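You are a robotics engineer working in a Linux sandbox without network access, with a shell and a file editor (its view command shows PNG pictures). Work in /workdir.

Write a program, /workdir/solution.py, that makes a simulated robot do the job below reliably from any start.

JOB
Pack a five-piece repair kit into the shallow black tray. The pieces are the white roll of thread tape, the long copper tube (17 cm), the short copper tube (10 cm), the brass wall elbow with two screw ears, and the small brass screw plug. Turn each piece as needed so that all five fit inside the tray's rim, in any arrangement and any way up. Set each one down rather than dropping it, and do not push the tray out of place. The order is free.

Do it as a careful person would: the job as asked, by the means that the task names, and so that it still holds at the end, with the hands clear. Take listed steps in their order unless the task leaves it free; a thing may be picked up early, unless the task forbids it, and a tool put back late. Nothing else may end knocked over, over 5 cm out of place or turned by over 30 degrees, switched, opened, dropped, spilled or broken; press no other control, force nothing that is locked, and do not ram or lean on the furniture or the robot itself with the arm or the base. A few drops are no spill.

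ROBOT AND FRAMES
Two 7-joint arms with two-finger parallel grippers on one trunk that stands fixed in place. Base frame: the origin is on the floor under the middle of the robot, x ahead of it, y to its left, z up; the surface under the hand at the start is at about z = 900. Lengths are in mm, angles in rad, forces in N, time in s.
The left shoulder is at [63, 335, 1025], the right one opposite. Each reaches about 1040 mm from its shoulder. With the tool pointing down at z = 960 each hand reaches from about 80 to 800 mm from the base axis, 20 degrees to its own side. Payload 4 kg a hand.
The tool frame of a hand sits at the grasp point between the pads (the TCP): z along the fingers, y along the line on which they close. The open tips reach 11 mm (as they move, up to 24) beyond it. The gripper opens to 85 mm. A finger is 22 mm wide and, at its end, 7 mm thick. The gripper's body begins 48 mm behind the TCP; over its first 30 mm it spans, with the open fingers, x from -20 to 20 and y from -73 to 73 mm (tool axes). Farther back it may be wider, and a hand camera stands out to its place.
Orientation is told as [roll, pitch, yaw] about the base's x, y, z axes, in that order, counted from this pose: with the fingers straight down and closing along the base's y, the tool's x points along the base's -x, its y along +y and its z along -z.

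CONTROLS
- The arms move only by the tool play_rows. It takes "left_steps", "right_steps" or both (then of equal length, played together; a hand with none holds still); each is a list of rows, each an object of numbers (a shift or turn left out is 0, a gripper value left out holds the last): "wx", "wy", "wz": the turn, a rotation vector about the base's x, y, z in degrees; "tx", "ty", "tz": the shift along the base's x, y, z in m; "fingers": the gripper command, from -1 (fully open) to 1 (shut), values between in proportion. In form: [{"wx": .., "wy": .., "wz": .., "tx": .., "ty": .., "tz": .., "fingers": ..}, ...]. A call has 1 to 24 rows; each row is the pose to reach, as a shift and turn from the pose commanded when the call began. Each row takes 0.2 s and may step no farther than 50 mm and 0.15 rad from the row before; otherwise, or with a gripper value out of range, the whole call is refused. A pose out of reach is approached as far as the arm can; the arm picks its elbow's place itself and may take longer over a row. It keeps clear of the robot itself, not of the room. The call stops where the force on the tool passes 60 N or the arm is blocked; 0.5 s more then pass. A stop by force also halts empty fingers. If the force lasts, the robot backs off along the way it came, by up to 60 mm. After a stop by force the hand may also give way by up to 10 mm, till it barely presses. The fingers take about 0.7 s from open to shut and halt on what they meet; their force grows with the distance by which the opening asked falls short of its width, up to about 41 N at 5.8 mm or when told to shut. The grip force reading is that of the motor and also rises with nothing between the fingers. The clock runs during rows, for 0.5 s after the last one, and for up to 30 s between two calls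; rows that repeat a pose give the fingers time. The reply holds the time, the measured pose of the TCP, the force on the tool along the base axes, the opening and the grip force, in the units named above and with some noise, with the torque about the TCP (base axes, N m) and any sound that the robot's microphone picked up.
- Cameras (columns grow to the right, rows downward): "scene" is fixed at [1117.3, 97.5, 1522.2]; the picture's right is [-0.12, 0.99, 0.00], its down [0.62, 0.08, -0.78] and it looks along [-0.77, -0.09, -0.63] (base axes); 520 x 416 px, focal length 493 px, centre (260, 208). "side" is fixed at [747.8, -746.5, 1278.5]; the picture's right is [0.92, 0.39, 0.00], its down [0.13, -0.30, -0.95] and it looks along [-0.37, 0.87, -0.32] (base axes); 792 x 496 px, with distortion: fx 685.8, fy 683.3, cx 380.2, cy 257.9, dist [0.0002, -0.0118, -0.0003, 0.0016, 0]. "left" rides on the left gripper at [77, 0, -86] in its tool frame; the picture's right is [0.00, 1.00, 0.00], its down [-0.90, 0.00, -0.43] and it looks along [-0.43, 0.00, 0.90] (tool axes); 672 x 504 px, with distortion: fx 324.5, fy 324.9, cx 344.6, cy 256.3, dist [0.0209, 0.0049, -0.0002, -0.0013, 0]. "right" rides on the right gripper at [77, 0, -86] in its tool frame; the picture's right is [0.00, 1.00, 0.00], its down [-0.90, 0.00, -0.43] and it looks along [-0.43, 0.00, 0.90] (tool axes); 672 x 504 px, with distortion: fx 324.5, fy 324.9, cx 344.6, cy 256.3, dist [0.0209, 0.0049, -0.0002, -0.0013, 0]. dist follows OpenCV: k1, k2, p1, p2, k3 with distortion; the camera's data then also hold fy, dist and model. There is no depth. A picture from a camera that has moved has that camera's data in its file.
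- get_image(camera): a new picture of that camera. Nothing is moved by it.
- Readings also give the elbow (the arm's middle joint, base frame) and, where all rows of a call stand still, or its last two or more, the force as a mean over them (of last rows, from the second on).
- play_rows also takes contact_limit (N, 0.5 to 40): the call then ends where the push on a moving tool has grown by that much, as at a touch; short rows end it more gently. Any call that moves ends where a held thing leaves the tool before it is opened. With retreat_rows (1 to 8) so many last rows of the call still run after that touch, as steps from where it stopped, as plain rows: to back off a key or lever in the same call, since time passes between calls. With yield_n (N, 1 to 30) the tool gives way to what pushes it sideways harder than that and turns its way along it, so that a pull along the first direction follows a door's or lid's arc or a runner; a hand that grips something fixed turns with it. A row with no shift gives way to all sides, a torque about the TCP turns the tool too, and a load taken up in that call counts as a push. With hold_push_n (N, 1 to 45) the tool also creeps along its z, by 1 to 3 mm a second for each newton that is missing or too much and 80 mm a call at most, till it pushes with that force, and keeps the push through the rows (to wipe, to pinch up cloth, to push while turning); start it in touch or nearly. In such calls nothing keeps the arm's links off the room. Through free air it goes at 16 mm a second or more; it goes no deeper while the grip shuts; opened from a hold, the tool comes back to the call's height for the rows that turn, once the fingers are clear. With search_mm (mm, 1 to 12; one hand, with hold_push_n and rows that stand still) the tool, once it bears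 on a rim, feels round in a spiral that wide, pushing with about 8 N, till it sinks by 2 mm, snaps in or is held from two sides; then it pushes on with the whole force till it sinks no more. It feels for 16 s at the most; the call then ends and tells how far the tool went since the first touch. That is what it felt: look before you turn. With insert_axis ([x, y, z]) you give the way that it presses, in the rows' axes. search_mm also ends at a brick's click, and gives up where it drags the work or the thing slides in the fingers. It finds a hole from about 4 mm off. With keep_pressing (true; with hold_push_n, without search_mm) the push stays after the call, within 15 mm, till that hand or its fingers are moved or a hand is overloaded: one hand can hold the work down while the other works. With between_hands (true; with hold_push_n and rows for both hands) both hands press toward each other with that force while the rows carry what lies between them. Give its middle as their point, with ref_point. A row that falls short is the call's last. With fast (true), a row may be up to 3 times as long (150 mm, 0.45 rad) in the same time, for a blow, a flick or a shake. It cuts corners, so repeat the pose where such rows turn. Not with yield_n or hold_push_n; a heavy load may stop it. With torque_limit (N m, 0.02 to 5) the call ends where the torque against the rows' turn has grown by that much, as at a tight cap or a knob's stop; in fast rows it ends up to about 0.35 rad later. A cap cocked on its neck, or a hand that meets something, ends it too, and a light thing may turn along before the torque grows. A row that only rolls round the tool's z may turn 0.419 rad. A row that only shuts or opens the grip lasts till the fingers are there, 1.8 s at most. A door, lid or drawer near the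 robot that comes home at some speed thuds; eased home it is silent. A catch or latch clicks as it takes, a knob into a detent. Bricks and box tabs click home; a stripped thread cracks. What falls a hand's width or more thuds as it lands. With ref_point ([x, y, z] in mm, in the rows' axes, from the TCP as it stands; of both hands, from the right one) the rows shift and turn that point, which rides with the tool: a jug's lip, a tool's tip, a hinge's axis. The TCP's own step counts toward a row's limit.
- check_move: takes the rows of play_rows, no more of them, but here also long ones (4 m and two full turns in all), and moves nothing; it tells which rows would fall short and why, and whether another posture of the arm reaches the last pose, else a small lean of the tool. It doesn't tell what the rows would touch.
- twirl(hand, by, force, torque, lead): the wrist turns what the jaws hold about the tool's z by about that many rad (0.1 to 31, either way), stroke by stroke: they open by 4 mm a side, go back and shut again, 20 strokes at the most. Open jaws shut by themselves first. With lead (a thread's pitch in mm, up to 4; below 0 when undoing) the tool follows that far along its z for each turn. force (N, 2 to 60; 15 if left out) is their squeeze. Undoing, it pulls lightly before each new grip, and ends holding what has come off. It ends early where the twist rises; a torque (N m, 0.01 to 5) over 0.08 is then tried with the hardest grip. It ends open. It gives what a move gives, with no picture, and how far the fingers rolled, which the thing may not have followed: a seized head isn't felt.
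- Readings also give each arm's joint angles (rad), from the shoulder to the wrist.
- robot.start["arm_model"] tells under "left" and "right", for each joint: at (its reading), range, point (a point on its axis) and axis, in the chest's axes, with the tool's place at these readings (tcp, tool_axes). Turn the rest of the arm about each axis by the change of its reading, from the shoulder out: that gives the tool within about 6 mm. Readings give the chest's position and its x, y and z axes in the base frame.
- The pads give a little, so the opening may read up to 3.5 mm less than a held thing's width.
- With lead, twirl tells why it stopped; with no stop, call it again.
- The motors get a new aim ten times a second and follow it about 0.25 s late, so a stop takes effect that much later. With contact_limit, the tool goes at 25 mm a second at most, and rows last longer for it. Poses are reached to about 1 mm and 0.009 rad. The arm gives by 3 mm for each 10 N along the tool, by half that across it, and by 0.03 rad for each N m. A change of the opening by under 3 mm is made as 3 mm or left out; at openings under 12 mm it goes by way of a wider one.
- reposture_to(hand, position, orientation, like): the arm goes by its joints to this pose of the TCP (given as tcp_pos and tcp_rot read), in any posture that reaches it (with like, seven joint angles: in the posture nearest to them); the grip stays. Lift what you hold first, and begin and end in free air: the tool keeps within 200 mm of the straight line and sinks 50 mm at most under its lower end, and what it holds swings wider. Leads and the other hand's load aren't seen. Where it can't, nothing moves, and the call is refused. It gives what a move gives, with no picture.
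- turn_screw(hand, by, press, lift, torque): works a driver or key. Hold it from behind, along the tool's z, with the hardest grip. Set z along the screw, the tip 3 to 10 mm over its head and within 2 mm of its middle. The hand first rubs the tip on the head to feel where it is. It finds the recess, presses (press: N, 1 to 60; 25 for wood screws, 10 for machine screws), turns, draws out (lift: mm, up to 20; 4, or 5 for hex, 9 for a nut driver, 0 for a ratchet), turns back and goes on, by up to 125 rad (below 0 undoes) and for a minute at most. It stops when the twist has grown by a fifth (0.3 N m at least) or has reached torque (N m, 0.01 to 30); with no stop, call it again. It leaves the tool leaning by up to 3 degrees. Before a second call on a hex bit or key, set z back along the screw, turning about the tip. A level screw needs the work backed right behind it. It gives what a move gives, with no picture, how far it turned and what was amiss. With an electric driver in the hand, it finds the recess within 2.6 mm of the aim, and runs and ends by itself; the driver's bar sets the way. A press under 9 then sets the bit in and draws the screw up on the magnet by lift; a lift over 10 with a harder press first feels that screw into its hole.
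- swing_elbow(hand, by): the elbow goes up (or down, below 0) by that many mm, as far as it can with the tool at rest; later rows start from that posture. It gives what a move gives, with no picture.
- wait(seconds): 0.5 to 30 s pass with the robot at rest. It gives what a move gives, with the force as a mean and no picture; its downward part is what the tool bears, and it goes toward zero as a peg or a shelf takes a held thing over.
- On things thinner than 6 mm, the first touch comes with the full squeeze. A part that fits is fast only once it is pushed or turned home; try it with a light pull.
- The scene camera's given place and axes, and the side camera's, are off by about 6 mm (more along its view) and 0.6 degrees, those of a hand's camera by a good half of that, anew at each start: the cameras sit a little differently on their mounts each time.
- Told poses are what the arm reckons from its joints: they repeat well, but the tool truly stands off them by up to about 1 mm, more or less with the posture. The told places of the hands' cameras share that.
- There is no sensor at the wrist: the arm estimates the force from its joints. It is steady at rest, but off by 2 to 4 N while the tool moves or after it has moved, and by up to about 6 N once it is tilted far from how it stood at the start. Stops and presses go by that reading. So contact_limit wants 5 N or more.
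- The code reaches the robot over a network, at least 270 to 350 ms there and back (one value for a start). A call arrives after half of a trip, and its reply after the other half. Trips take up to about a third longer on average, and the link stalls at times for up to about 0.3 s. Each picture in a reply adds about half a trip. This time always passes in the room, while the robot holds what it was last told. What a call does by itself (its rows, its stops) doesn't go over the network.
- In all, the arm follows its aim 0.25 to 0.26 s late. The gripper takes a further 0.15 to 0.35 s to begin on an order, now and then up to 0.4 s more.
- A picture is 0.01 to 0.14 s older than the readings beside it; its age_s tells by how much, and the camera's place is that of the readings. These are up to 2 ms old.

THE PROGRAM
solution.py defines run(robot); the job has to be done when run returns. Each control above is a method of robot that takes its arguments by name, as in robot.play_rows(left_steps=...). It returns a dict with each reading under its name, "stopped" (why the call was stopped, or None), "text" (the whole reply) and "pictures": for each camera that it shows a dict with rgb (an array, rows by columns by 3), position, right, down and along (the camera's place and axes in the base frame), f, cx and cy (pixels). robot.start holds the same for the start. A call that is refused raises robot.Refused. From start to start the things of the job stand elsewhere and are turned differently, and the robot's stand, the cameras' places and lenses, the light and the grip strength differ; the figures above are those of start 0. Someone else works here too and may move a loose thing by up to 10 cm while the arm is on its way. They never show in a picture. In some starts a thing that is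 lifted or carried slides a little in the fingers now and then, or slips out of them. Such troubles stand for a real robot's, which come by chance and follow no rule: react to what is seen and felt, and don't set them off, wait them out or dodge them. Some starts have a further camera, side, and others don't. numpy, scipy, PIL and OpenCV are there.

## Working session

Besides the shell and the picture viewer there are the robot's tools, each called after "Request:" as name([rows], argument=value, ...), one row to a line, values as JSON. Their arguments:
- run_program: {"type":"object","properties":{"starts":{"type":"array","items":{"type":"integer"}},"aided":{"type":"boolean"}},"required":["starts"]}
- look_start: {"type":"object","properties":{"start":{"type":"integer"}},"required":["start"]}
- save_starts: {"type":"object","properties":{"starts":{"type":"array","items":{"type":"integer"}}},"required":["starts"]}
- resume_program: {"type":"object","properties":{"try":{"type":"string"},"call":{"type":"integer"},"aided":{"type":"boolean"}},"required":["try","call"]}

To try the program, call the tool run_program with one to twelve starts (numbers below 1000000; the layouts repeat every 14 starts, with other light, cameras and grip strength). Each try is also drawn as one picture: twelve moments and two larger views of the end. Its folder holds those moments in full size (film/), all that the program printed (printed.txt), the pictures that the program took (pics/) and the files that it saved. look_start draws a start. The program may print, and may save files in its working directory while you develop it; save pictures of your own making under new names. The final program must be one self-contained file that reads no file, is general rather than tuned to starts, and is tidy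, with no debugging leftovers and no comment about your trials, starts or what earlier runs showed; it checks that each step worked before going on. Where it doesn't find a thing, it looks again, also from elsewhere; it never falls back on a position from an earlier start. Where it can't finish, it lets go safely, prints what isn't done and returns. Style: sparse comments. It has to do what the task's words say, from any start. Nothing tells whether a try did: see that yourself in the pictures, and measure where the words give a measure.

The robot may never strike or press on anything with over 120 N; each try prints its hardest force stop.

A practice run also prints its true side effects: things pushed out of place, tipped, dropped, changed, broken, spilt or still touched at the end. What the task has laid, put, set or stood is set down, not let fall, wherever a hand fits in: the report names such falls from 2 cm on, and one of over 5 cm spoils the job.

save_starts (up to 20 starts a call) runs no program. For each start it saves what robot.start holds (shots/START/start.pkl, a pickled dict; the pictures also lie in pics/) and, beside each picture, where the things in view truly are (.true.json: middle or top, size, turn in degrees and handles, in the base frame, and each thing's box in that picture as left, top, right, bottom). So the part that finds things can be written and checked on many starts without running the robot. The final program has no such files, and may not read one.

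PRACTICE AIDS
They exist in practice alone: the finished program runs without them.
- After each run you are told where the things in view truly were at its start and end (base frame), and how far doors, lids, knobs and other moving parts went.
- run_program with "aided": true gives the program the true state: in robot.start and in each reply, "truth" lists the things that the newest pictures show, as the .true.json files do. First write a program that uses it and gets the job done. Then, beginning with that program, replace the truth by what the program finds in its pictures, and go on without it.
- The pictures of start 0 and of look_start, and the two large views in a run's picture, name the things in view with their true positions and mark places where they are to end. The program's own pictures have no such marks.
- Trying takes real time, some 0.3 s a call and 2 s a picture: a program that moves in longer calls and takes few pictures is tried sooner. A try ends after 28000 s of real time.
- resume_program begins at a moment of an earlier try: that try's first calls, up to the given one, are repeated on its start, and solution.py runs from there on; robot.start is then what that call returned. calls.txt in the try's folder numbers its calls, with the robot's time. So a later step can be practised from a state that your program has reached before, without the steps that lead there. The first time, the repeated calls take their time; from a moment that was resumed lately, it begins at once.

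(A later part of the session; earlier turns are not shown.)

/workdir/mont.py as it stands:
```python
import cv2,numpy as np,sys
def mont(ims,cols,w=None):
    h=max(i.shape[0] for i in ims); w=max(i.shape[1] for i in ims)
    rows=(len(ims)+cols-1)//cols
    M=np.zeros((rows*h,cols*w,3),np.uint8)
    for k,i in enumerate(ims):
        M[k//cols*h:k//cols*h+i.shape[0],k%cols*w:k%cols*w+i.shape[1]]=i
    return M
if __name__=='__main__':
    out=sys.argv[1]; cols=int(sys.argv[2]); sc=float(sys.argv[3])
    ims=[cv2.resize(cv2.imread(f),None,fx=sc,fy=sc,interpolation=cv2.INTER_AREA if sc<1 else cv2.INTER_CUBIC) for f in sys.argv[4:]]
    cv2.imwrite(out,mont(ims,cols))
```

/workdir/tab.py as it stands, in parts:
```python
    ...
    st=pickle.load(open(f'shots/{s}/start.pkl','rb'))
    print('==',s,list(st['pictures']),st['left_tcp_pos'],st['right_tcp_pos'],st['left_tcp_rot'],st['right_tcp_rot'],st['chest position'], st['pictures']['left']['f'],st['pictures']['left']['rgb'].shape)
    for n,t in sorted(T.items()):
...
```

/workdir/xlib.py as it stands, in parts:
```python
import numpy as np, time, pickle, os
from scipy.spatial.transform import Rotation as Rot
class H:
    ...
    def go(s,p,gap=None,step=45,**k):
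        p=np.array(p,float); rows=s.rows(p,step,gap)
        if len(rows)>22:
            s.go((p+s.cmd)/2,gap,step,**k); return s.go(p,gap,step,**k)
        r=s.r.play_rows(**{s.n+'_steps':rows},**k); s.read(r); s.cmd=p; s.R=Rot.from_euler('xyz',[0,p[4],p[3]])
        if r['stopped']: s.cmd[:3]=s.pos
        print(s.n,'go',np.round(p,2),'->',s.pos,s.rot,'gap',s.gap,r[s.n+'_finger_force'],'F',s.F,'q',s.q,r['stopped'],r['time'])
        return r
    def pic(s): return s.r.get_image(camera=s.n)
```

```bash
cd /workdir; python3 - <<'E'
import re
for l in open('runs/003_start2/printed.txt'):
    if ' go ' in l:
        l=re.sub(r'-?\d\.\d+e[+-]\d+',lambda m:'%g'%float(m.group()),l); print(re.sub(r'\s+',' ',l)[:230])
    elif 'stop' in l or 'contact' in l or 'touch' in l: print(l[:250].strip())
E
python3 mont.py pics/m1.png 3 0.8 $(ls runs/003_start2/pics/*_left.png | tail -n +2) $(ls runs/003_start2/pics/*_right.png | tail -n +2)
```

```text
right go [ 450. -150. 1130. 0. 0.] -> [ 449.5 -149.3 1129.7] [ 0.002 -0.002 0. ] gap 85.2 0.1 F [-0.4, -0.3, 0.7] q [0.456, 0.276, 0.035, 1.265, -0.01, 1.6, 2.719] None 2.1 
left go [ 450. 170. 1180. 1.57 0. ] -> [ 450.2 170.7 1179.6] [0.004 0.002 1.571] gap 85.2 0.0 F [0.0, 0.7, -1.7] q [0.115, 0.3, -0.415, 1.098, 0.12, 1.768, 1.08] None 5.4 
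left go [ 450 130 1180 1.57 -0.5] -> [ 449.8 130.3 1180.6] [-0.005 -0.497 1.578] gap 85.2 0.0 F [-0.5, -1.2, -1.1] q [0.883, 0.538, 0.354, 0.836, 0.272, 2.047, 1.108] None 7.6 
left go [ 450 130 1200 1.57 -1.1] -> [ 449.7 129.8 1183.2] [-0.012 -0.576 1.574] gap 85.2 0.1 F [-0.2, -1.1, 1.1] q [1.138, 0.654, 0.977, 0.824, 0.037, 2.049, 1.351] None 9.7 
right go [ 450. -150. 1130. 0. 0.] -> [ 450.1 -149.8 1129.9] [ 0.002 -0.002 0. ] gap 20.4 0.1 F [-1.6, -0.3, 1.8] q [0.454, 0.276, 0.035, 1.264, -0.01, 1.6, 2.721] None 12.8 
right go [ 450. -150. 1130. 0. 0.] -> [ 450.1 -149.7 1129.8] [ 0.002 -0.002 0. ] gap 20.4 0.1 F [-1.5, -0.2, 1.8] q [0.454, 0.276, 0.035, 1.264, -0.01, 1.6, 2.721] None 13.9 
right go [ 450. -150. 1130. -1.57 0. ] -> [ 449.9 -150. 1130. ] [-0.005 0. -1.569] gap 20.4 0.1 F [2.8, -0.3, 0.9] q [0.627, 0.281, 0.286, 1.264, -0.08, 1.613, 1.22] None 18.0 
right go [ 450. -150. 1130. -1.57 0. ] -> [ 450.2 -150.1 1130. ] [-0.005 0. -1.567] gap 85.2 0.1 F [3.1, -0.1, 0.9] q [0.625, 0.281, 0.286, 1.264, -0.08, 1.613, 1.222] None 20.4 
right go [ 450. -150. 1130. -1.57 0. ] -> [ 450.1 -150.1 1130. ] [-0.005 0. -1.567] gap 85.2 0.1 F [3.0, -0.1, 0.8] q [0.625, 0.281, 0.286, 1.264, -0.08, 1.613, 1.222] None 21.4 
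right go [ 450. -150. 1130. -3.14 0. ] -> [ 449.8 -149.8 1129.9] [-0.004 0.002 3.136] gap 50.0 0.0 F [0.0, 0.6, 2.0] q [0.81, 0.288, 0.553, 1.281, -0.154, 1.609, -0.288] None 25.2 
right go [ 450. -150. 1130. -3.14 0. ] -> [ 449.8 -149.9 1129.7] [-0.004 0.002 3.14] gap 50.0 0.0 F [0.2, 0.8, 2.1] q [0.81, 0.288, 0.553, 1.281, -0.154, 1.609, -0.284] None 26.3 
right go [ 450. -150. 1130. -4.71 0. ] -> [ 450.2 -149.6 1129.8] [-0.002 0.001 1.572] gap 50.0 0.1 F [0.8, -0.3, 1.2] q [1.002, 0.332, 0.857, 1.283, -0.248, 1.632, -1.759] None 30.3 
right go [ 450. -150. 1130. -4.71 0. ] -> [ 450.2 -149.6 1129.7] [-0.002 0.001 1.572] gap 50.0 0.0 F [0.8, -0.5, 1.5] q [1.002, 0.332, 0.855, 1.283, -0.248, 1.634, -1.758] None 31.4 
left go [ 450. 350. 1200. 1.57 0. ] -> [ 449.3 349.9 1184.1] [-0.016 0.52 1.569] gap 85.2 0.0 F [0.0, 0.6, 0.3] q [0.229, 0.339, 0.995, 1.267, -0.723, 1.988, 2.159] None 34.6 
right go [ 450. -150. 1130. -4.71 0. ] -> [ 450.2 -149.7 1129.7] [-0.002 0.001 1.572] gap 70.0 0.0 F [-0.2, -0.6, 1.4] q [1.0, 0.332, 0.855, 1.283, -0.248, 1.634, -1.758] None 36.0 
right go [ 450. -150. 1130. -4.71 0. ] -> [ 450.2 -149.7 1129.7] [-0.002 0.001 1.572] gap 60.0 0.0 F [-0.2, -0.6, 1.4] q [1.0, 0.332, 0.855, 1.283, -0.248, 1.634, -1.758] None 37.6 
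right go [ 450. -150. 1130. -4.71 0. ] -> [ 450.2 -149.7 1129.7] [-0.002 0.001 1.572] gap 40.0 0.1 F [-0.3, -0.6, 1.4] q [1.0, 0.332, 0.855, 1.283, -0.248, 1.634, -1.758] None 39.1 
right go [ 450. -150. 1130. -4.71 0. ] -> [ 450.2 -149.7 1129.7] [-0.002 0.001 1.572] gap 30.0 0.0 F [-0.2, -0.6, 1.4] q [1.0, 0.332, 0.855, 1.283, -0.248, 1.634, -1.758] None 40.5 
right go [ 450. -150. 1130. -4.71 0. ] -> [ 450.2 -149.7 1129.7] [-0.002 0.001 1.572] gap 25.2 0.0 F [-0.3, -0.6, 1.4] q [1.0, 0.332, 0.855, 1.283, -0.248, 1.634, -1.758] None 41.8 
right go [ 450. -150. 1130. -4.71 0. ] -> [ 450.2 -149.7 1129.7] [-0.002 0.001 1.572] gap 20.0 0.0 F [-0.2, -0.6, 1.4] q [1.0, 0.332, 0.855, 1.283, -0.248, 1.634, -1.758] None 43.2 
right go [ 450. -150. 1130. -4.71 0. ] -> [ 450.2 -149.7 1129.7] [-0.002 0.001 1.572] gap 16.0 0.1 F [-0.2, -0.7, 1.5] q [1.0, 0.332, 0.855, 1.283, -0.248, 1.634, -1.758] None 44.6 
right go [ 450. -150. 1130. -4.71 0. ] -> [ 450.2 -149.7 1129.7] [-0.002 0.001 1.572] gap 12.0 0.1 F [-0.3, -0.6, 1.4] q [1.0, 0.332, 0.855, 1.283, -0.248, 1.634, -1.758] None 45.9 
right go [ 450. -150. 1130. -4.71 0. ] -> [ 450.2 -149.7 1129.7] [-0.002 0.001 1.572] gap 0.0 26.3 F [-0.2, -0.6, 1.4] q [1.0, 0.332, 0.855, 1.283, -0.248, 1.634, -1.758] None 47.2 
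right go [ 500. -200. 1000. -3.14 0. ] -> [ 500.4 -199.9 1000.2] [-0.003 0 -3.14] gap 0.0 26.7 F [0.1, 0.4, 1.8] q [0.621, 0.415, 0.501, 1.524, -0.208, 1.255, -0.089] None 50.5 
right go [ 500. -200. 935. -3.14 0. ] -> [ 499.6 -199.5 935.1] [-0.002 0.002 -3.141] gap 85.2 0.0 F [2.0, 0.1, 0.6] q [0.604, 0.478, 0.471, 1.651, -0.243, 1.068, -0.061] None 51.9 
right go [ 500. -200. 935. -3.14 0. ] -> [ 500.2 -199.5 935.3] [-0.002 0.002 3.142] gap 85.2 0.0 F [2.5, -1.1, 1.0] q [0.602, 0.48, 0.471, 1.649, -0.243, 1.07, -0.061] None 53.0 
right go [ 500.5 -200. 911.1 -3.14 0. ] -> [ 500.5 -200. 911.1] [-0.002 0.002 3.142] gap 85.2 0.1 F [1.0, 1.5, 1.4] q [0.607, 0.513, 0.482, 1.686, -0.274, 1.007, -0.031] stopped in row 19 (right hand): the force on the tool change
stopped in row 19 (right hand): the force on the tool changed by as much as was asked; the commanded pose now lies on the row's line, as far along as the tool got
right go [ 500.5 -200. 911.1 -3.14 0. ] -> [ 500.5 -200. 911.2] [-0.002 0.002 3.142] gap 85.2 0.1 F [1.1, 1.5, 1.0] q [0.607, 0.513, 0.483, 1.688, -0.274, 1.007, -0.031] None 58.8 
right go [ 500.5 -200. 912.1 -3.14 0. ] -> [ 500.3 -200.2 912.2] [-0.002 0.002 3.142] gap 85.2 0.1 F [0.7, 1.4, 1.2] q [0.609, 0.511, 0.483, 1.686, -0.274, 1.009, -0.031] None 59.8 
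right go [ 500.5 -200. 913.1 -3.14 0. ] -> [ 500.5 -200. 913.3] [-0.002 0.002 3.142] gap 85.2 0.0 F [0.6, 0.4, 1.7] q [0.609, 0.511, 0.483, 1.684, -0.272, 1.012, -0.033] None 60.9 
right go [ 500.5 -200. 914.1 -3.14 0. ] -> [ 500.5 -200.1 914.3] [-0.002 0.002 3.142] gap 85.2 0.2 F [1.3, -0.2, 2.0] q [0.609, 0.51, 0.483, 1.682, -0.272, 1.014, -0.033] None 62.0 
right go [ 500.5 -200. 915.1 -3.14 0. ] -> [ 500.5 -200.2 915.2] [-0.002 0.002 3.142] gap 85.2 0.0 F [0.2, -0.5, 1.6] q [0.609, 0.508, 0.483, 1.681, -0.271, 1.018, -0.035] None 63.0 
right go [ 500.5 -200. 920.1 -3.14 0. ] -> [ 500.3 -200.4 919.7] [-0.002 0.002 3.142] gap 85.2 0.0 F [-1.1, -0.4, 0.7] q [0.611, 0.501, 0.485, 1.676, -0.267, 1.028, -0.038] None 64.1 
right go [ 500. -200. 935. -3.14 0. ] -> [ 499.6 -199.9 934.8] [-0.002 0.002 3.142] gap 60.4 0.0 F [1.3, -0.1, 0.8] q [0.616, 0.48, 0.49, 1.653, -0.253, 1.068, -0.051] None 65.8 
right go [ 500. -200. 935. -3.14 0. ] -> [ 499.6 -199.9 934.7] [-0.002 0.002 3.142] gap 60.4 0.0 F [1.3, -0.1, 0.8] q [0.616, 0.482, 0.49, 1.653, -0.253, 1.068, -0.051] None 66.8 
right go [ 499.9 -199.7 919.1 -3.14 0. ] -> [ 499.9 -199.7 919.1] [-0.002 0.002 3.142] gap 60.4 0.0 F [0.4, 0.5, 1.8] q [0.607, 0.501, 0.48, 1.676, -0.264, 1.028, -0.042] stopped in row 14 (right hand): the force on the tool chang
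stopped in row 14 (right hand): the force on the tool changed by as much as was asked; the commanded pose now lies on the row's line, as far along as the tool got
right go [ 499.9 -199.7 919.1 -3.14 0. ] -> [ 500. -199.6 919.1] [-0.002 0.002 3.142] gap 60.4 0.3 F [0.3, 0.4, 1.1] q [0.607, 0.501, 0.48, 1.676, -0.264, 1.026, -0.042] None 71.6 
right go [ 499.9 -199.7 920.1 -3.14 0. ] -> [ 500.3 -199.7 920.2] [-0.002 0.002 3.142] gap 60.4 0.1 F [0.9, 1.5, 0.6] q [0.607, 0.501, 0.48, 1.674, -0.262, 1.03, -0.044] None 72.7 
right go [ 499.9 -199.7 921.1 -3.14 0. ] -> [ 500.2 -199.7 921.3] [-0.002 0.002 3.142] gap 60.4 0.1 F [0.3, -0.3, 1.2] q [0.607, 0.499, 0.48, 1.672, -0.262, 1.031, -0.044] None 73.8 
right go [ 499.9 -199.7 922.1 -3.14 0. ] -> [ 500.1 -199.8 922.2] [-0.002 0.002 3.142] gap 60.4 0.1 F [0.5, -0.4, 0.8] q [0.609, 0.497, 0.48, 1.672, -0.26, 1.035, -0.044] None 74.8 
right go [ 499.9 -199.7 923.1 -3.14 0. ] -> [ 500. -199.9 923.2] [-0.002 0.002 3.142] gap 60.4 0.1 F [1.6, -1.3, 1.1] q [0.609, 0.496, 0.48, 1.67, -0.26, 1.037, -0.045] None 76.0 
right go [ 499.9 -199.7 928.1 -3.14 0. ] -> [ 499.7 -200.2 928.1] [-0.002 0.002 3.142] gap 60.4 0.0 F [0.8, -1.4, 0.1] q [0.609, 0.489, 0.482, 1.665, -0.255, 1.049, -0.049] None 77.0 
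right go [ 500. -200. 935. -3.14 0. ] -> [ 499.5 -200. 934.7] [-0.002 0.002 3.142] gap 25.2 0.1 F [1.8, 0.8, 1.1] q [0.611, 0.48, 0.483, 1.653, -0.25, 1.068, -0.054] None 78.5 
right go [ 500. -200. 935. -3.14 0. ] -> [ 499.5 -200. 934.6] [-0.002 0.002 3.142] gap 25.2 0.0 F [1.9, 0.7, 1.1] q [0.611, 0.48, 0.483, 1.653, -0.25, 1.068, -0.054] None 79.6 
right go [ 499.9 -199.6 924.2 -3.14 0. ] -> [ 499.9 -199.6 924.2] [-0.002 0.002 3.142] gap 25.2 0.1 F [1.3, -0.1, 2.7] q [0.607, 0.494, 0.476, 1.669, -0.257, 1.04, -0.049] stopped in row 10 (right hand): the force on the tool chan
stopped in row 10 (right hand): the force on the tool changed by as much as was asked; the commanded pose now lies on the row's line, as far along as the tool got
right go [ 499.9 -199.6 924.2 -3.14 0. ] -> [ 500. -199.6 924.2] [-0.002 0.002 3.142] gap 25.2 0.0 F [1.6, 0.0, 2.0] q [0.607, 0.494, 0.476, 1.669, -0.257, 1.04, -0.049] None 83.4 
right go [ 499.9 -199.6 925.2 -3.14 0. ] -> [ 499.8 -199.7 925.1] [-0.002 0.002 3.142] gap 25.2 0.0 F [2.1, 0.3, 1.1] q [0.607, 0.492, 0.478, 1.667, -0.255, 1.042, -0.049] None 84.4 
right go [ 499.9 -199.6 926.2 -3.14 0. ] -> [ 499.8 -199.7 926.3] [-0.002 0.002 3.142] gap 25.2 0.0 F [1.0, -0.6, 1.3] q [0.607, 0.49, 0.478, 1.665, -0.255, 1.045, -0.051] None 85.5 
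right go [ 499.9 -199.6 927.2 -3.14 0. ] -> [ 499.7 -199.6 927.4] [-0.002 0.002 3.142] gap 25.2 0.0 F [1.1, -0.8, 1.6] q [0.607, 0.49, 0.478, 1.663, -0.253, 1.047, -0.051] None 86.7 
right go [ 499.9 -199.6 928.2 -3.14 0. ] -> [ 500. -199.7 928.5] [-0.002 0.002 3.142] gap 25.2 0.1 F [1.5, -0.2, 0.5] q [0.607, 0.489, 0.478, 1.662, -0.253, 1.051, -0.052] None 87.7 
right go [ 499.9 -199.6 933.2 -3.14 0. ] -> [ 499.1 -200.4 932.7] [-0.002 0.002 3.142] gap 25.2 0.0 F [-0.2, 0.0, 1.8] q [0.609, 0.482, 0.48, 1.658, -0.25, 1.061, -0.054] None 88.7 
right go [ 500. -200. 1200. -3.14 0. ] -> [ 499.3 -200.9 1200.3] [-0.002 0.002 -3.138] gap 85.2 0.0 F [1.6, 0.9, 0.4] q [0.539, 0.393, 0.485, 0.894, -0.19, 1.888, -0.141] None 90.8 
{'stopped': None, 'text': 'right hand would fall short: row 1, 2, 3 (row 1: joint 6 at its end (1 is at the shoulder); short by 124.0 mm and 0.0 rad; no clear posture reaches the last pose from here)', 'right hand would fall short': 'row 1, 2, 3 (row
{'stopped': None, 'text': 'right hand would fall short: row 3 (row 3: joint 6, 7 at its end (1 is at the shoulder); short by 2.0 mm and 1.431 rad; another posture of the arm reaches the last pose)', 'right hand would fall short': 'row 3 (row 3: joint
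{'stopped': None, 'text': 'right hand would fall short: row 1, 2, 3 (row 1: joint 6 at its end (1 is at the shoulder); short by 15.0 mm and 0.035 rad; no clear posture reaches the last pose from here)', 'right hand would fall short': 'row 1, 2, 3 (ro
right go [ 750 -300 1200 -3.14 0.45] -> [ 749.7 -301. 1200.6] [-0.002 0.45 -3.137] gap 85.2 0.1 F [1.9, -0.9, 1.1] q [0.164, 0.703, 0.48, 0.452, -0.37, 1.574, 0.059] None 93.9 
right go [ 900 -300 1200 -3.14 0.45] -> [ 775.3 -300.7 1199. ] [0. 0.455 3.14 ] gap 85.2 0.1 F [-0.6, -0.3, 2.8] q [0.061, 0.887, 0.52, 0.035, -0.487, 1.768, -0.033] None 96.2 
right go [ 700 -300 1200 -3.14 0.45] -> [ 576.3 -300.7 1198.9] [0. 0.455 3.14 ] gap 85.2 0.1 F [2.2, -0.1, 4.2] q [0.527, 0.171, 0.574, 1.302, -0.106, 1.239, 0.028] None 100.1 
```

View /workdir/pics/m1.png

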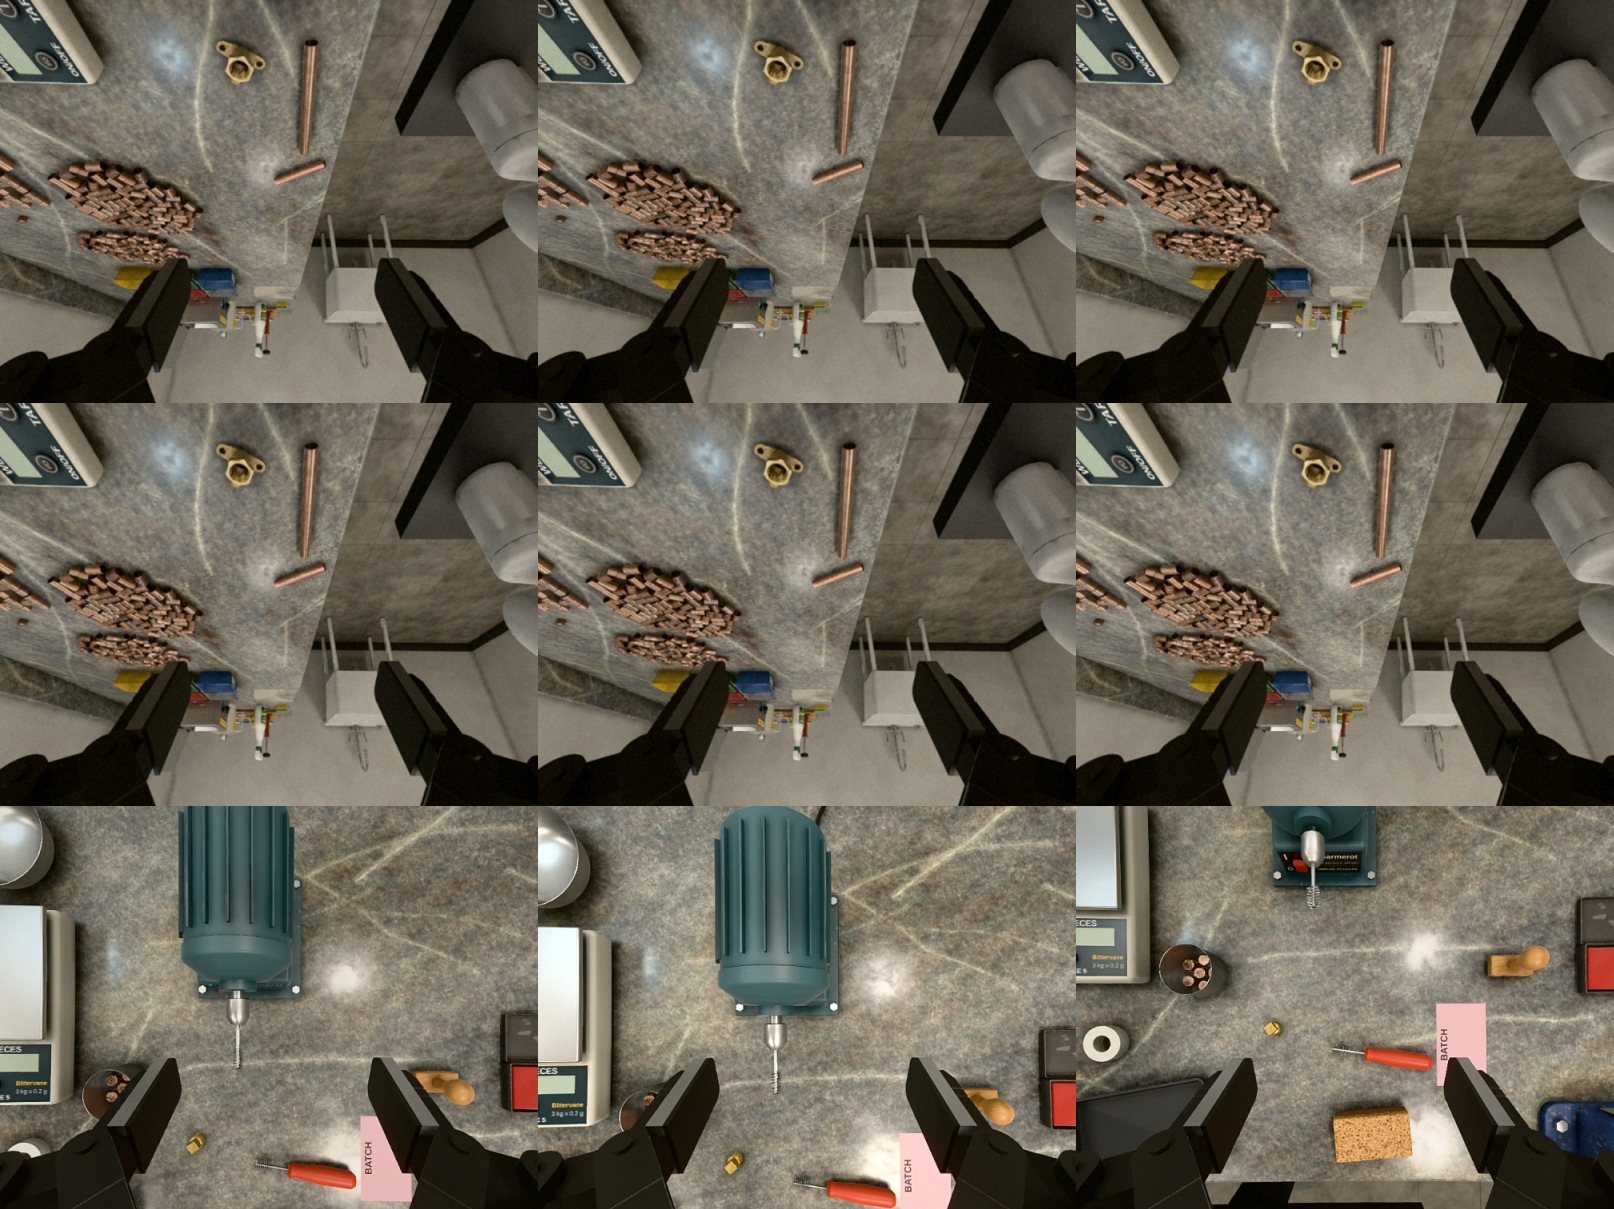

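```bash
cd /workdir; sed -i "s/^import numpy as np, time, pickle, os/import numpy as np, time, pickle, os\nnp.set_printoptions(suppress=True)/" xlib.py; cp xlib.py solution.py; cat >> solution.py <<'E'
def run(robot):
    L,R=H(robot,'left'),H(robot,'right')
    R.go([450,-170,1060,0,0])
    L.go([450,200,1100,4.712,0]); L.go([450,60,1080,4.712,-1.125]); L.pic()
    R.go([450,-170,1060,0,0],gap=20); R.go(R.cmd); L.pic()
    R.go([450,-170,1060,-1.571,0]); L.pic()
    R.go([450,-170,1060,-1.571,0],gap=85);  R.go(R.cmd); L.pic()
    R.go([450,-170,1060,-4.712,0],gap=60);  R.go(R.cmd); L.pic()
    R.go([450,-170,1060,-4.712,0],gap=30);  R.go(R.cmd); L.pic()
    R.go([450,-400,1100,-3.14,0],gap=85)
    L.go([450,200,1100,4.712,0])
    e=np.array([498,192,915.])
    def view(h,e,yaw,pitch,d):
        Rm=Rot.from_euler('xyz',[0,pitch,yaw]).as_matrix()@np.diag([-1,1,-1.])
        p=e-Rm@(np.array([77,0,-86])+d*np.array([-.43,0,.903]))
        h.go([*p,yaw,pitch]); h.go(h.cmd); h.pic()
    a=np.radians(156)
    view(L,e,a+1.571,-0.5,175)
    view(L,e,a+1.571,0.445,165)
    view(L,e,a+.8,-0.1,165)
    view(L,e,a,-0.5,175)
    view(L,e,a-1.571,-0.5,175)
    L.go(L.cmd+[0,0,60,0,0])
    view(L,np.array([566,67,910.]),1.5,0.445,165)
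    L.go([450,300,1100,1.5,0])
    e=np.array([587,-181,913.])
    view(R,e,-3.14,0.445,160)
    view(R,e,-0.9,-0.5,170)
    R.go(R.cmd+[0,0,60,0,0])
    view(R,np.array([437,7,915.]),-2.99,0.445,200)
    view(R,np.array([437,7,915.]),-1.4,0,230)
E
```

```text
(no output)
```

Request:
run_program(starts=[2], aided=true)

```text
start 2: the program ran to its end; ended at 92 s after 55 calls; force stops 0; side effects: none; picture: runs/004_start2/film.png
truly, at the start (base frame, mm): roll of thread tape middle [566.0, 67.0, 907.0], turned 118.0 degrees; tube tray top [437.0, 7.0, 904.0], turned 99.0 degrees; long copper tube middle [413.0, 255.0, 908.0], turned -88.0 degrees; short copper tube middle [414.0, 396.0, 908.0], turned 31.0 degrees; hex brass wall elbow middle [498.0, 192.0, 916.0], turned 156.0 degrees; brass test plug middle [587.0, -181.0, 913.0], turned -141.0 degrees; tube tray middle [437.0, 7.0, 911.0], turned 99.0 degrees; sanding block middle [430.0, -330.0, 915.0], turned -85.0 degrees; scale power key middle [685.0, 170.0, 947.0], slid to -0.0 (shut 0.0, open 2.0); tare key middle [685.0, 125.0, 947.0], slid to -0.0 (shut 0.0, open 2.0); new copper end cap middle [650.0, -81.0, 911.0], turned 110.0 degrees; sample key middle [685.0, 78.0, 947.0], slid to -0.0 (shut 0.0, open 2.0); new copper end cap middle [658.0, -59.0, 911.0], turned 60.0 degrees; hand cup brush middle [545.0, -343.0, 912.0], turned 82.0 degrees; tin of end caps middle [670.0, -75.0, 925.0], turned -90.0 degrees; new copper end cap middle [670.0, -96.0, 911.0], turned -90.0 degrees
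truly, at the end (base frame, mm): roll of thread tape middle [566.0, 67.0, 907.0], turned 118.0 degrees; tube tray top [437.0, 7.0, 904.0], turned 99.0 degrees; long copper tube middle [413.0, 255.0, 908.0], turned -88.0 degrees; short copper tube middle [414.0, 396.0, 908.0], turned 31.0 degrees; hex brass wall elbow middle [498.0, 192.0, 916.0], turned 156.0 degrees; brass test plug middle [587.0, -181.0, 913.0], turned -141.0 degrees; tube tray middle [437.0, 7.0, 911.0], turned 99.0 degrees; new copper end cap middle [658.0, -59.0, 911.0], turned 60.0 degrees; sample key middle [685.0, 78.0, 947.0], slid to -0.0 (shut 0.0, open 2.0); new copper end cap middle [650.0, -81.0, 911.0], turned 110.0 degrees; tin of end caps middle [670.0, -75.0, 925.0], turned -90.0 degrees; tare key middle [685.0, 125.0, 947.0], slid to -0.0 (shut 0.0, open 2.0); new copper end cap middle [670.0, -75.0, 911.0], turned 160.0 degrees; new copper end cap middle [682.0, -59.0, 911.0], turned 10.0 degrees; scale power key middle [685.0, 170.0, 947.0], slid to -0.0 (shut 0.0, open 2.0); new copper end cap middle [689.0, -81.0, 911.0], turned -40.0 degrees
truly, parts that move: scale power key slides from 0 (shut) to 2 (open) mm: -0 at the start, -0 to -0 on the way, -0 at the end; tare key slides from 0 (shut) to 2 (open) mm: -0 at the start, -0 to -0 on the way, -0 at the end; sample key slides from 0 (shut) to 2 (open) mm: -0 at the start, -0 to -0 on the way, -0 at the end; vice jaw slides from 0 (shut) to 80 (open) mm: 0 at the start, 0 to 0 on the way, 0 at the end; vice screw bar turns from 0 (shut) to 200 (open) degrees: 0 at the start, 0 to 0 on the way, 0 at the end; brusher spindle brush turns from 0 (shut) to 360 (open) degrees: 0 at the start, 0 to 0 on the way, 0 at the end
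4
left go [ 484.57  161.86 1039.05    1.15   -0.5 ] -> [ 484.4  162.3 1038.8] [ 0.    -0.499  1.15 ] gap 85.2 0.0 F [-0.6, -0.7, -0.8] q [0.22, 0.543, -0.778, 1.436, 0.791, 1.613, 0.927] None 63.2
left go [568.3   99.5  964.26   1.5    0.44] -> [567.7  98.7 964.1] [0.004 0.447 1.503] gap 85.2 0.0 F [-1.1, 0.0, 0.3] q [-0.318, 0.824, -1.007, 1.358, 0.288, 1.093, 1.086] None 65.7
left go [568.3   99.5  964.26   1.5    0.44] -> [568.   99.5 964.3] [0.002 0.445 1.501] gap 85.2 0.1 F [-1.4, 0.9, -0.5] q [-0.319, 0.824, -1.009, 1.358, 0.29, 1.091, 1.086] None 66.7
left go [ 450.   300.  1100.     1.5    0. ] -> [ 449.8  300.4 1100.2] [-0.002  0.007  1.504] gap 85.2 0.0 F [-0.3, 1.2, -0.4] q [-0.691, 0.344, -1.079, 1.452, 0.297, 1.52, 1.26] None 69.3
right go [ 554.43 -181.05  962.25   -3.14    0.44] -> [ 553.8 -180.9  961.7] [ 0.002  0.447 -3.136] gap 84.8 0.1 F [0.4, 0.9, 3.1] q [0.867, 0.358, 0.632, 1.885, -0.15, 0.538, -0.194] None 71.6
right go [ 554.43 -181.05  962.25   -3.14    0.44] -> [ 553.7 -180.9  962.1] [-0.002  0.449 -3.136] gap 84.8 0.0 F [0.2, 0.7, 3.0] q [0.864, 0.356, 0.63, 1.887, -0.152, 0.534, -0.19] None 72.7
right go [ 569.01 -158.33  974.12   -0.9    -0.5 ] -> [ 569.  -157.5  974.2] [-0.004 -0.498 -0.895] gap 84.8 0.2 F [0.5, -1.8, 2.0] q [0.651, 0.559, 0.08, 1.457, 0.504, 1.134, 1.443] None 77.7
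right go [ 569.01 -158.33  974.12   -0.9    -0.5 ] -> [ 568.9 -157.4  974.3] [-0.002 -0.499 -0.897] gap 84.8 0.1 F [2.1, -1.0, 2.6] q [0.653, 0.559, 0.082, 1.459, 0.506, 1.134, 1.44] None 78.8
right go [ 569.01 -158.33 1034.12   -0.9    -0.5 ] -> [ 568.9 -158.  1034.3] [ 0.    -0.499 -0.896] gap 84.8 0.0 F [1.2, 1.2, 3.1] q [0.641, 0.504, 0.065, 1.344, 0.487, 1.281, 1.522] None 80.6
right go [ 404.78    2.08 1004.26   -2.99    0.44] -> [ 404.6    2.4 1003.9] [ 0.     0.447 -2.988] gap 84.8 0.0 F [0.4, -0.9, 1.6] q [1.546, 0.281, 0.735, 1.845, 0.147, 0.747, -0.801] None 85.1
right go [ 404.78    2.08 1004.26   -2.99    0.44] -> [ 404.9    2.2 1004.3] [ 0.002  0.447 -2.988] gap 84.8 0.0 F [1.5, -2.1, 3.1] q [1.546, 0.279, 0.735, 1.843, 0.148, 0.749, -0.801] None 86.2
right go [ 433.28   28.58 1036.69   -1.4     0.  ] -> [ 433.4   28.5 1037.5] [-0.002 -0.001 -1.396] gap 84.8 0.0 F [1.3, -0.9, 1.1] q [0.764, 0.515, 0.003, 1.197, -0.002, 1.433, 0.984] None 90.0
right go [ 433.28   28.58 1036.69   -1.4     0.  ] -> [ 433.3   28.4 1037. ] [-0.004 -0.002 -1.399] gap 84.8 0.0 F [1.3, -1.0, 0.9] q [0.764, 0.515, 0.005, 1.197, -0.002, 1.433, 0.981] None 91.1
```

```bash
cd /workdir; ls runs/004_start2/pics/*.png | xargs -n1 basename | tr '\n' ' '; cat > cam.py <<'E'
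import cv2,numpy as np,json
def load(f):
    c=json.load(open(f[:-4]+'.json')); c['rgb']=cv2.imread(f)[:,:,::-1].copy(); return c
def proj(c,P):
    R=np.array([c['right'],c['down'],c['along']]); X=(np.atleast_2d(P)-c['position'])@R.T
    K=np.array([[c['f'],0,c['cx']],[0,c.get('fy',c['f']),c['cy']],[0,0,1]])
    return cv2.projectPoints(X.astype(float),np.zeros(3),np.zeros(3),K,np.array(c.get('dist',[0]*5),float))[0][:,0]
def slab(c,o,a,b,ra,rb,s=4,grid=10):
    u=np.arange(ra[0],ra[1],1/s); v=np.arange(rb[0],rb[1],1/s); U,V=np.meshgrid(u,v)
    P=np.array(o)+U[...,None]*np.array(a)+V[...,None]*np.array(b)
    p=proj(c,P.reshape(-1,3)).reshape(*U.shape,2).astype(np.float32)
    im=cv2.remap(c['rgb'][:,:,::-1].copy(),p[...,0],p[...,1],cv2.INTER_CUBIC)
    im=(255*(im/255.)**0.6).astype(np.uint8); ov=im.copy()
    for x in range(int(np.ceil(ra[0]/grid))*grid,ra[1],grid):
        cv2.line(ov,(int((x-ra[0])*s),0),(int((x-ra[0])*s),9999),(0,0,255) if x%(5*grid)==0 else (255,255,0),1)
        if x%(2*grid)==0: cv2.putText(im,str(x),(int((x-ra[0])*s)+1,10),0,0.35,(0,0,255))
    for y in range(int(np.ceil(rb[0]/grid))*grid,rb[1],grid):
        cv2.line(ov,(0,int((y-rb[0])*s)),(9999,int((y-rb[0])*s)),(0,0,255) if y%(5*grid)==0 else (255,255,0),1)
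        if y%(2*grid)==0: cv2.putText(im,str(y),(1,int((y-rb[0])*s)-1),0,0.35,(0,0,255))
    return cv2.addWeighted(im,.8,ov,.2,0)
E
python3 - <<'E'
from cam import *; from mont import mont; import glob
fs=sorted(glob.glob('runs/004_start2/pics/*_left.png'))[1:7]
cv2.imwrite('pics/m1.png',mont([slab(load(f),[450,-170,1060],[-1,0,0],[0,0,-1],(-120,120),(-200,40),2.2) for f in fs],3))
E
```

```text
000_left.png 000_right.png 000_scene.png 000_side.png 007_left.png 010_left.png 013_left.png 016_left.png 021_left.png 025_left.png 031_left.png 035_left.png 039_left.png 042_left.png 046_left.png 051_left.png 056_right.png 060_right.png 065_right.png 069_right.png 
```

View /workdir/pics/m1.png

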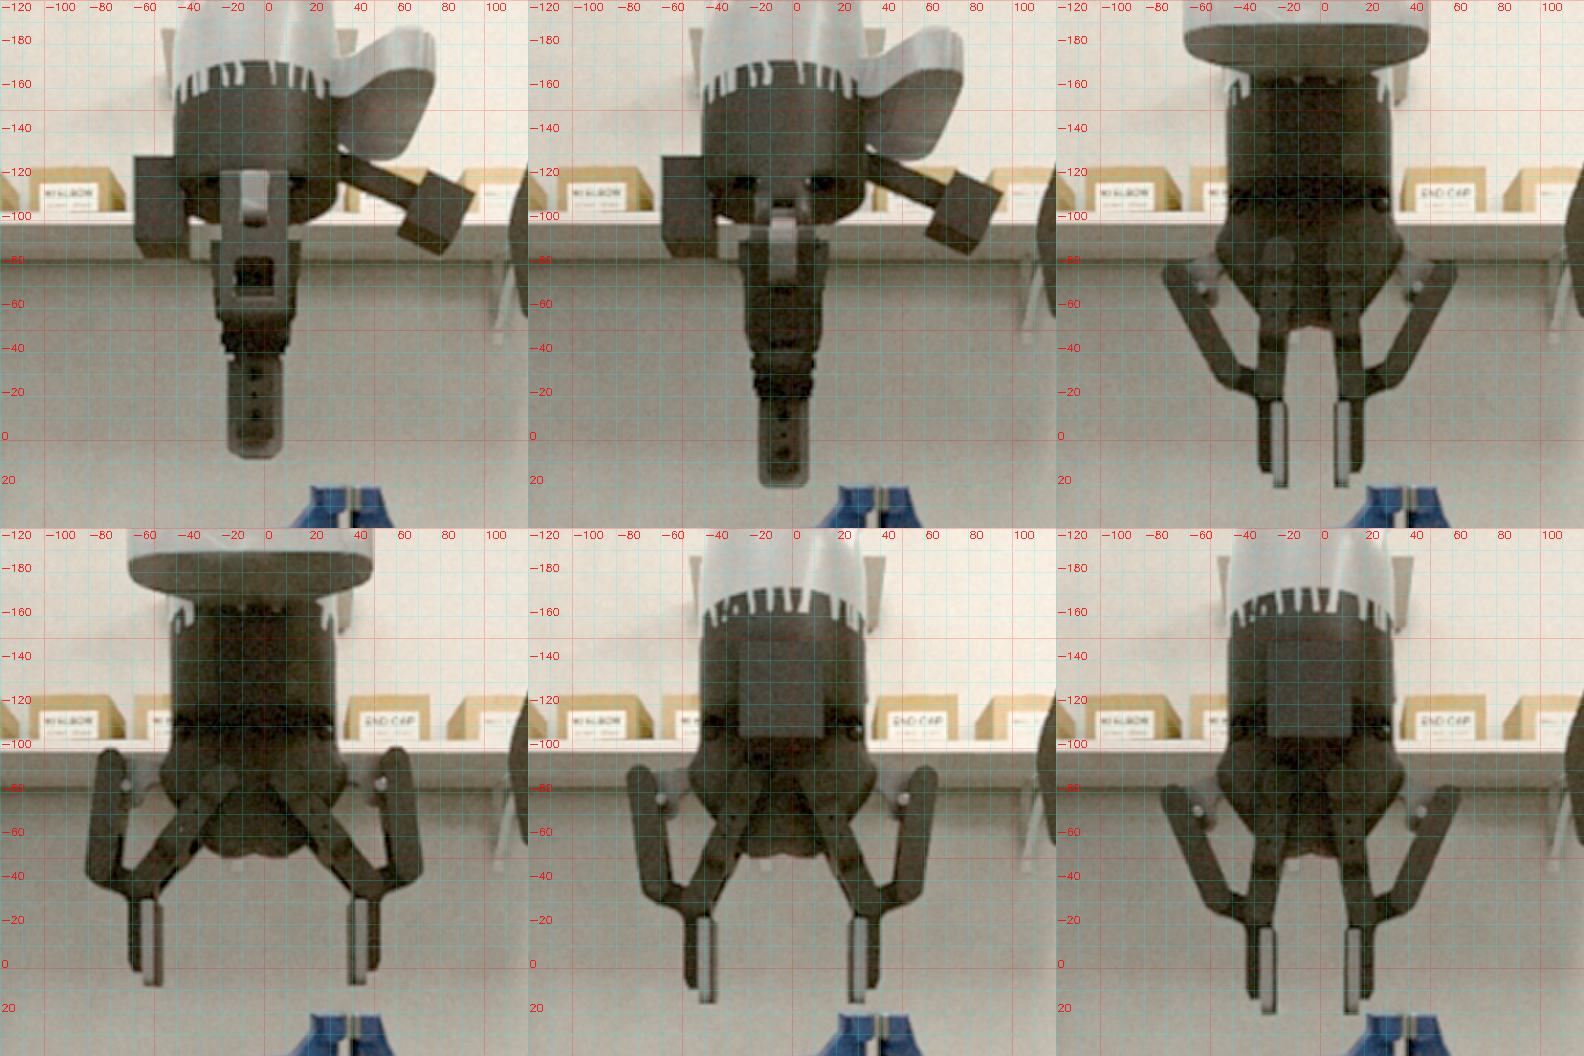

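```bash
cd /workdir; python3 - <<'E'
from cam import *; from mont import mont; import glob
d='runs/004_start2/pics/'
ims=[]
for f in ['031_left','035_left','039_left','042_left','046_left','051_left','056_right','060_right']:
    im=cv2.imread(d+f+'.png')[256-75:256+75,344-75:344+75]; ims.append(cv2.resize(im,None,fx=2.6,fy=2.6,interpolation=cv2.INTER_CUBIC))
A=mont(ims,4); B=mont([cv2.imread(d+f+'.png') for f in ['065_right','069_right']],2); B=(255*(B/255.)**.6).astype(np.uint8)
B=cv2.resize(B,(A.shape[1],int(B.shape[0]*A.shape[1]/B.shape[1])))
cv2.imwrite('pics/m1.png',np.vstack([A,B]))
E
```

```text
(no output)
```

View /workdir/pics/m1.png

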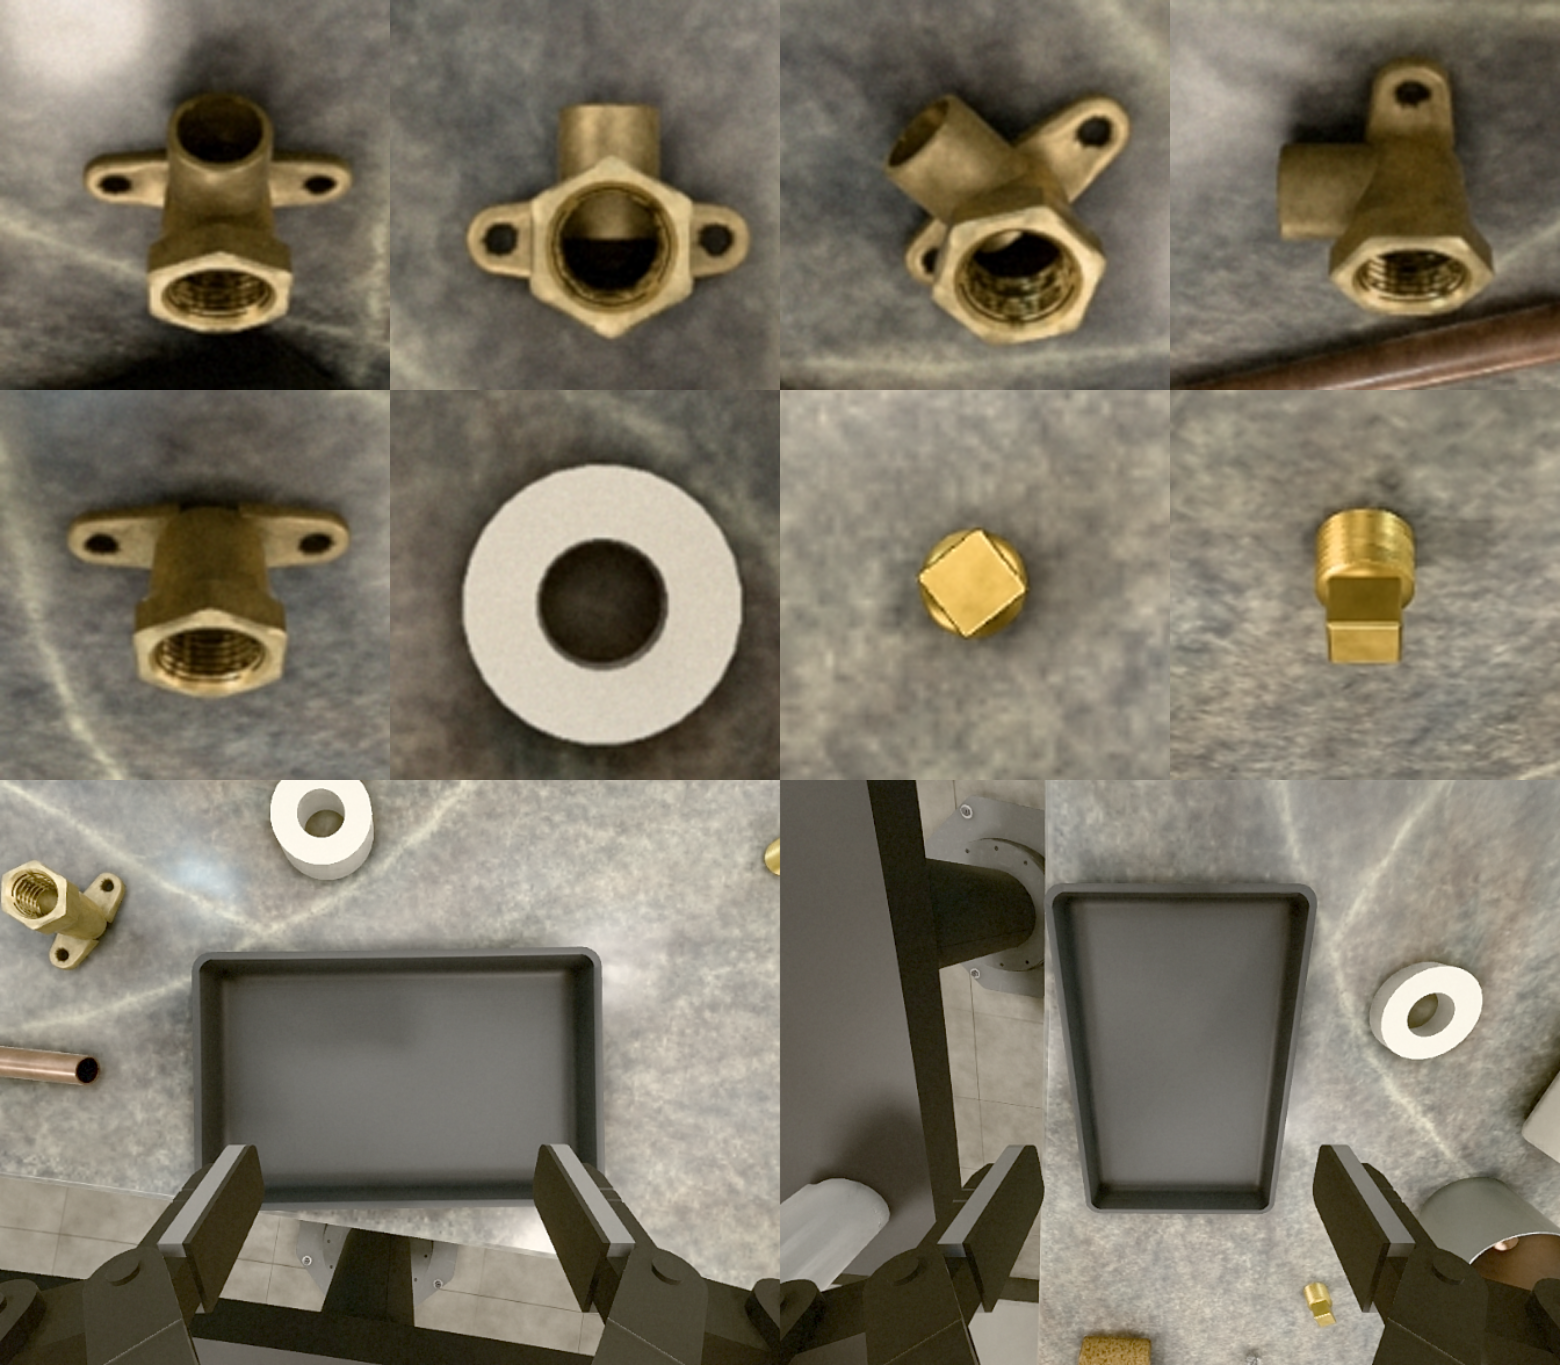

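```bash
cd /workdir; cp xlib.py solution.py; sed -i '/print(s.n,/d' solution.py; cat >> solution.py <<'E'
def run(robot):
    L,R=H(robot,'left'),H(robot,'right')
    S=[(430,430,1170,0.8,0),(520,200,1170,1.57,0.45),(560,470,1170,2.2,0.45),(680,230,1170,3.0,0.45),(400,260,1170,3.14,0.45)]
    for p in S:
        for h,m in ((L,1),(R,-1)):
            r=h.go([p[0],p[1]*m,p[2],p[3]*m,p[4]])
            e=np.abs(h.pos-h.cmd[:3]).max()
            if e>3: print(p,m,e,[l for l in r['text'].split('\n') if 'hand' in l])
        L.pic(); R.pic()
E
```

```text
(no output)
```

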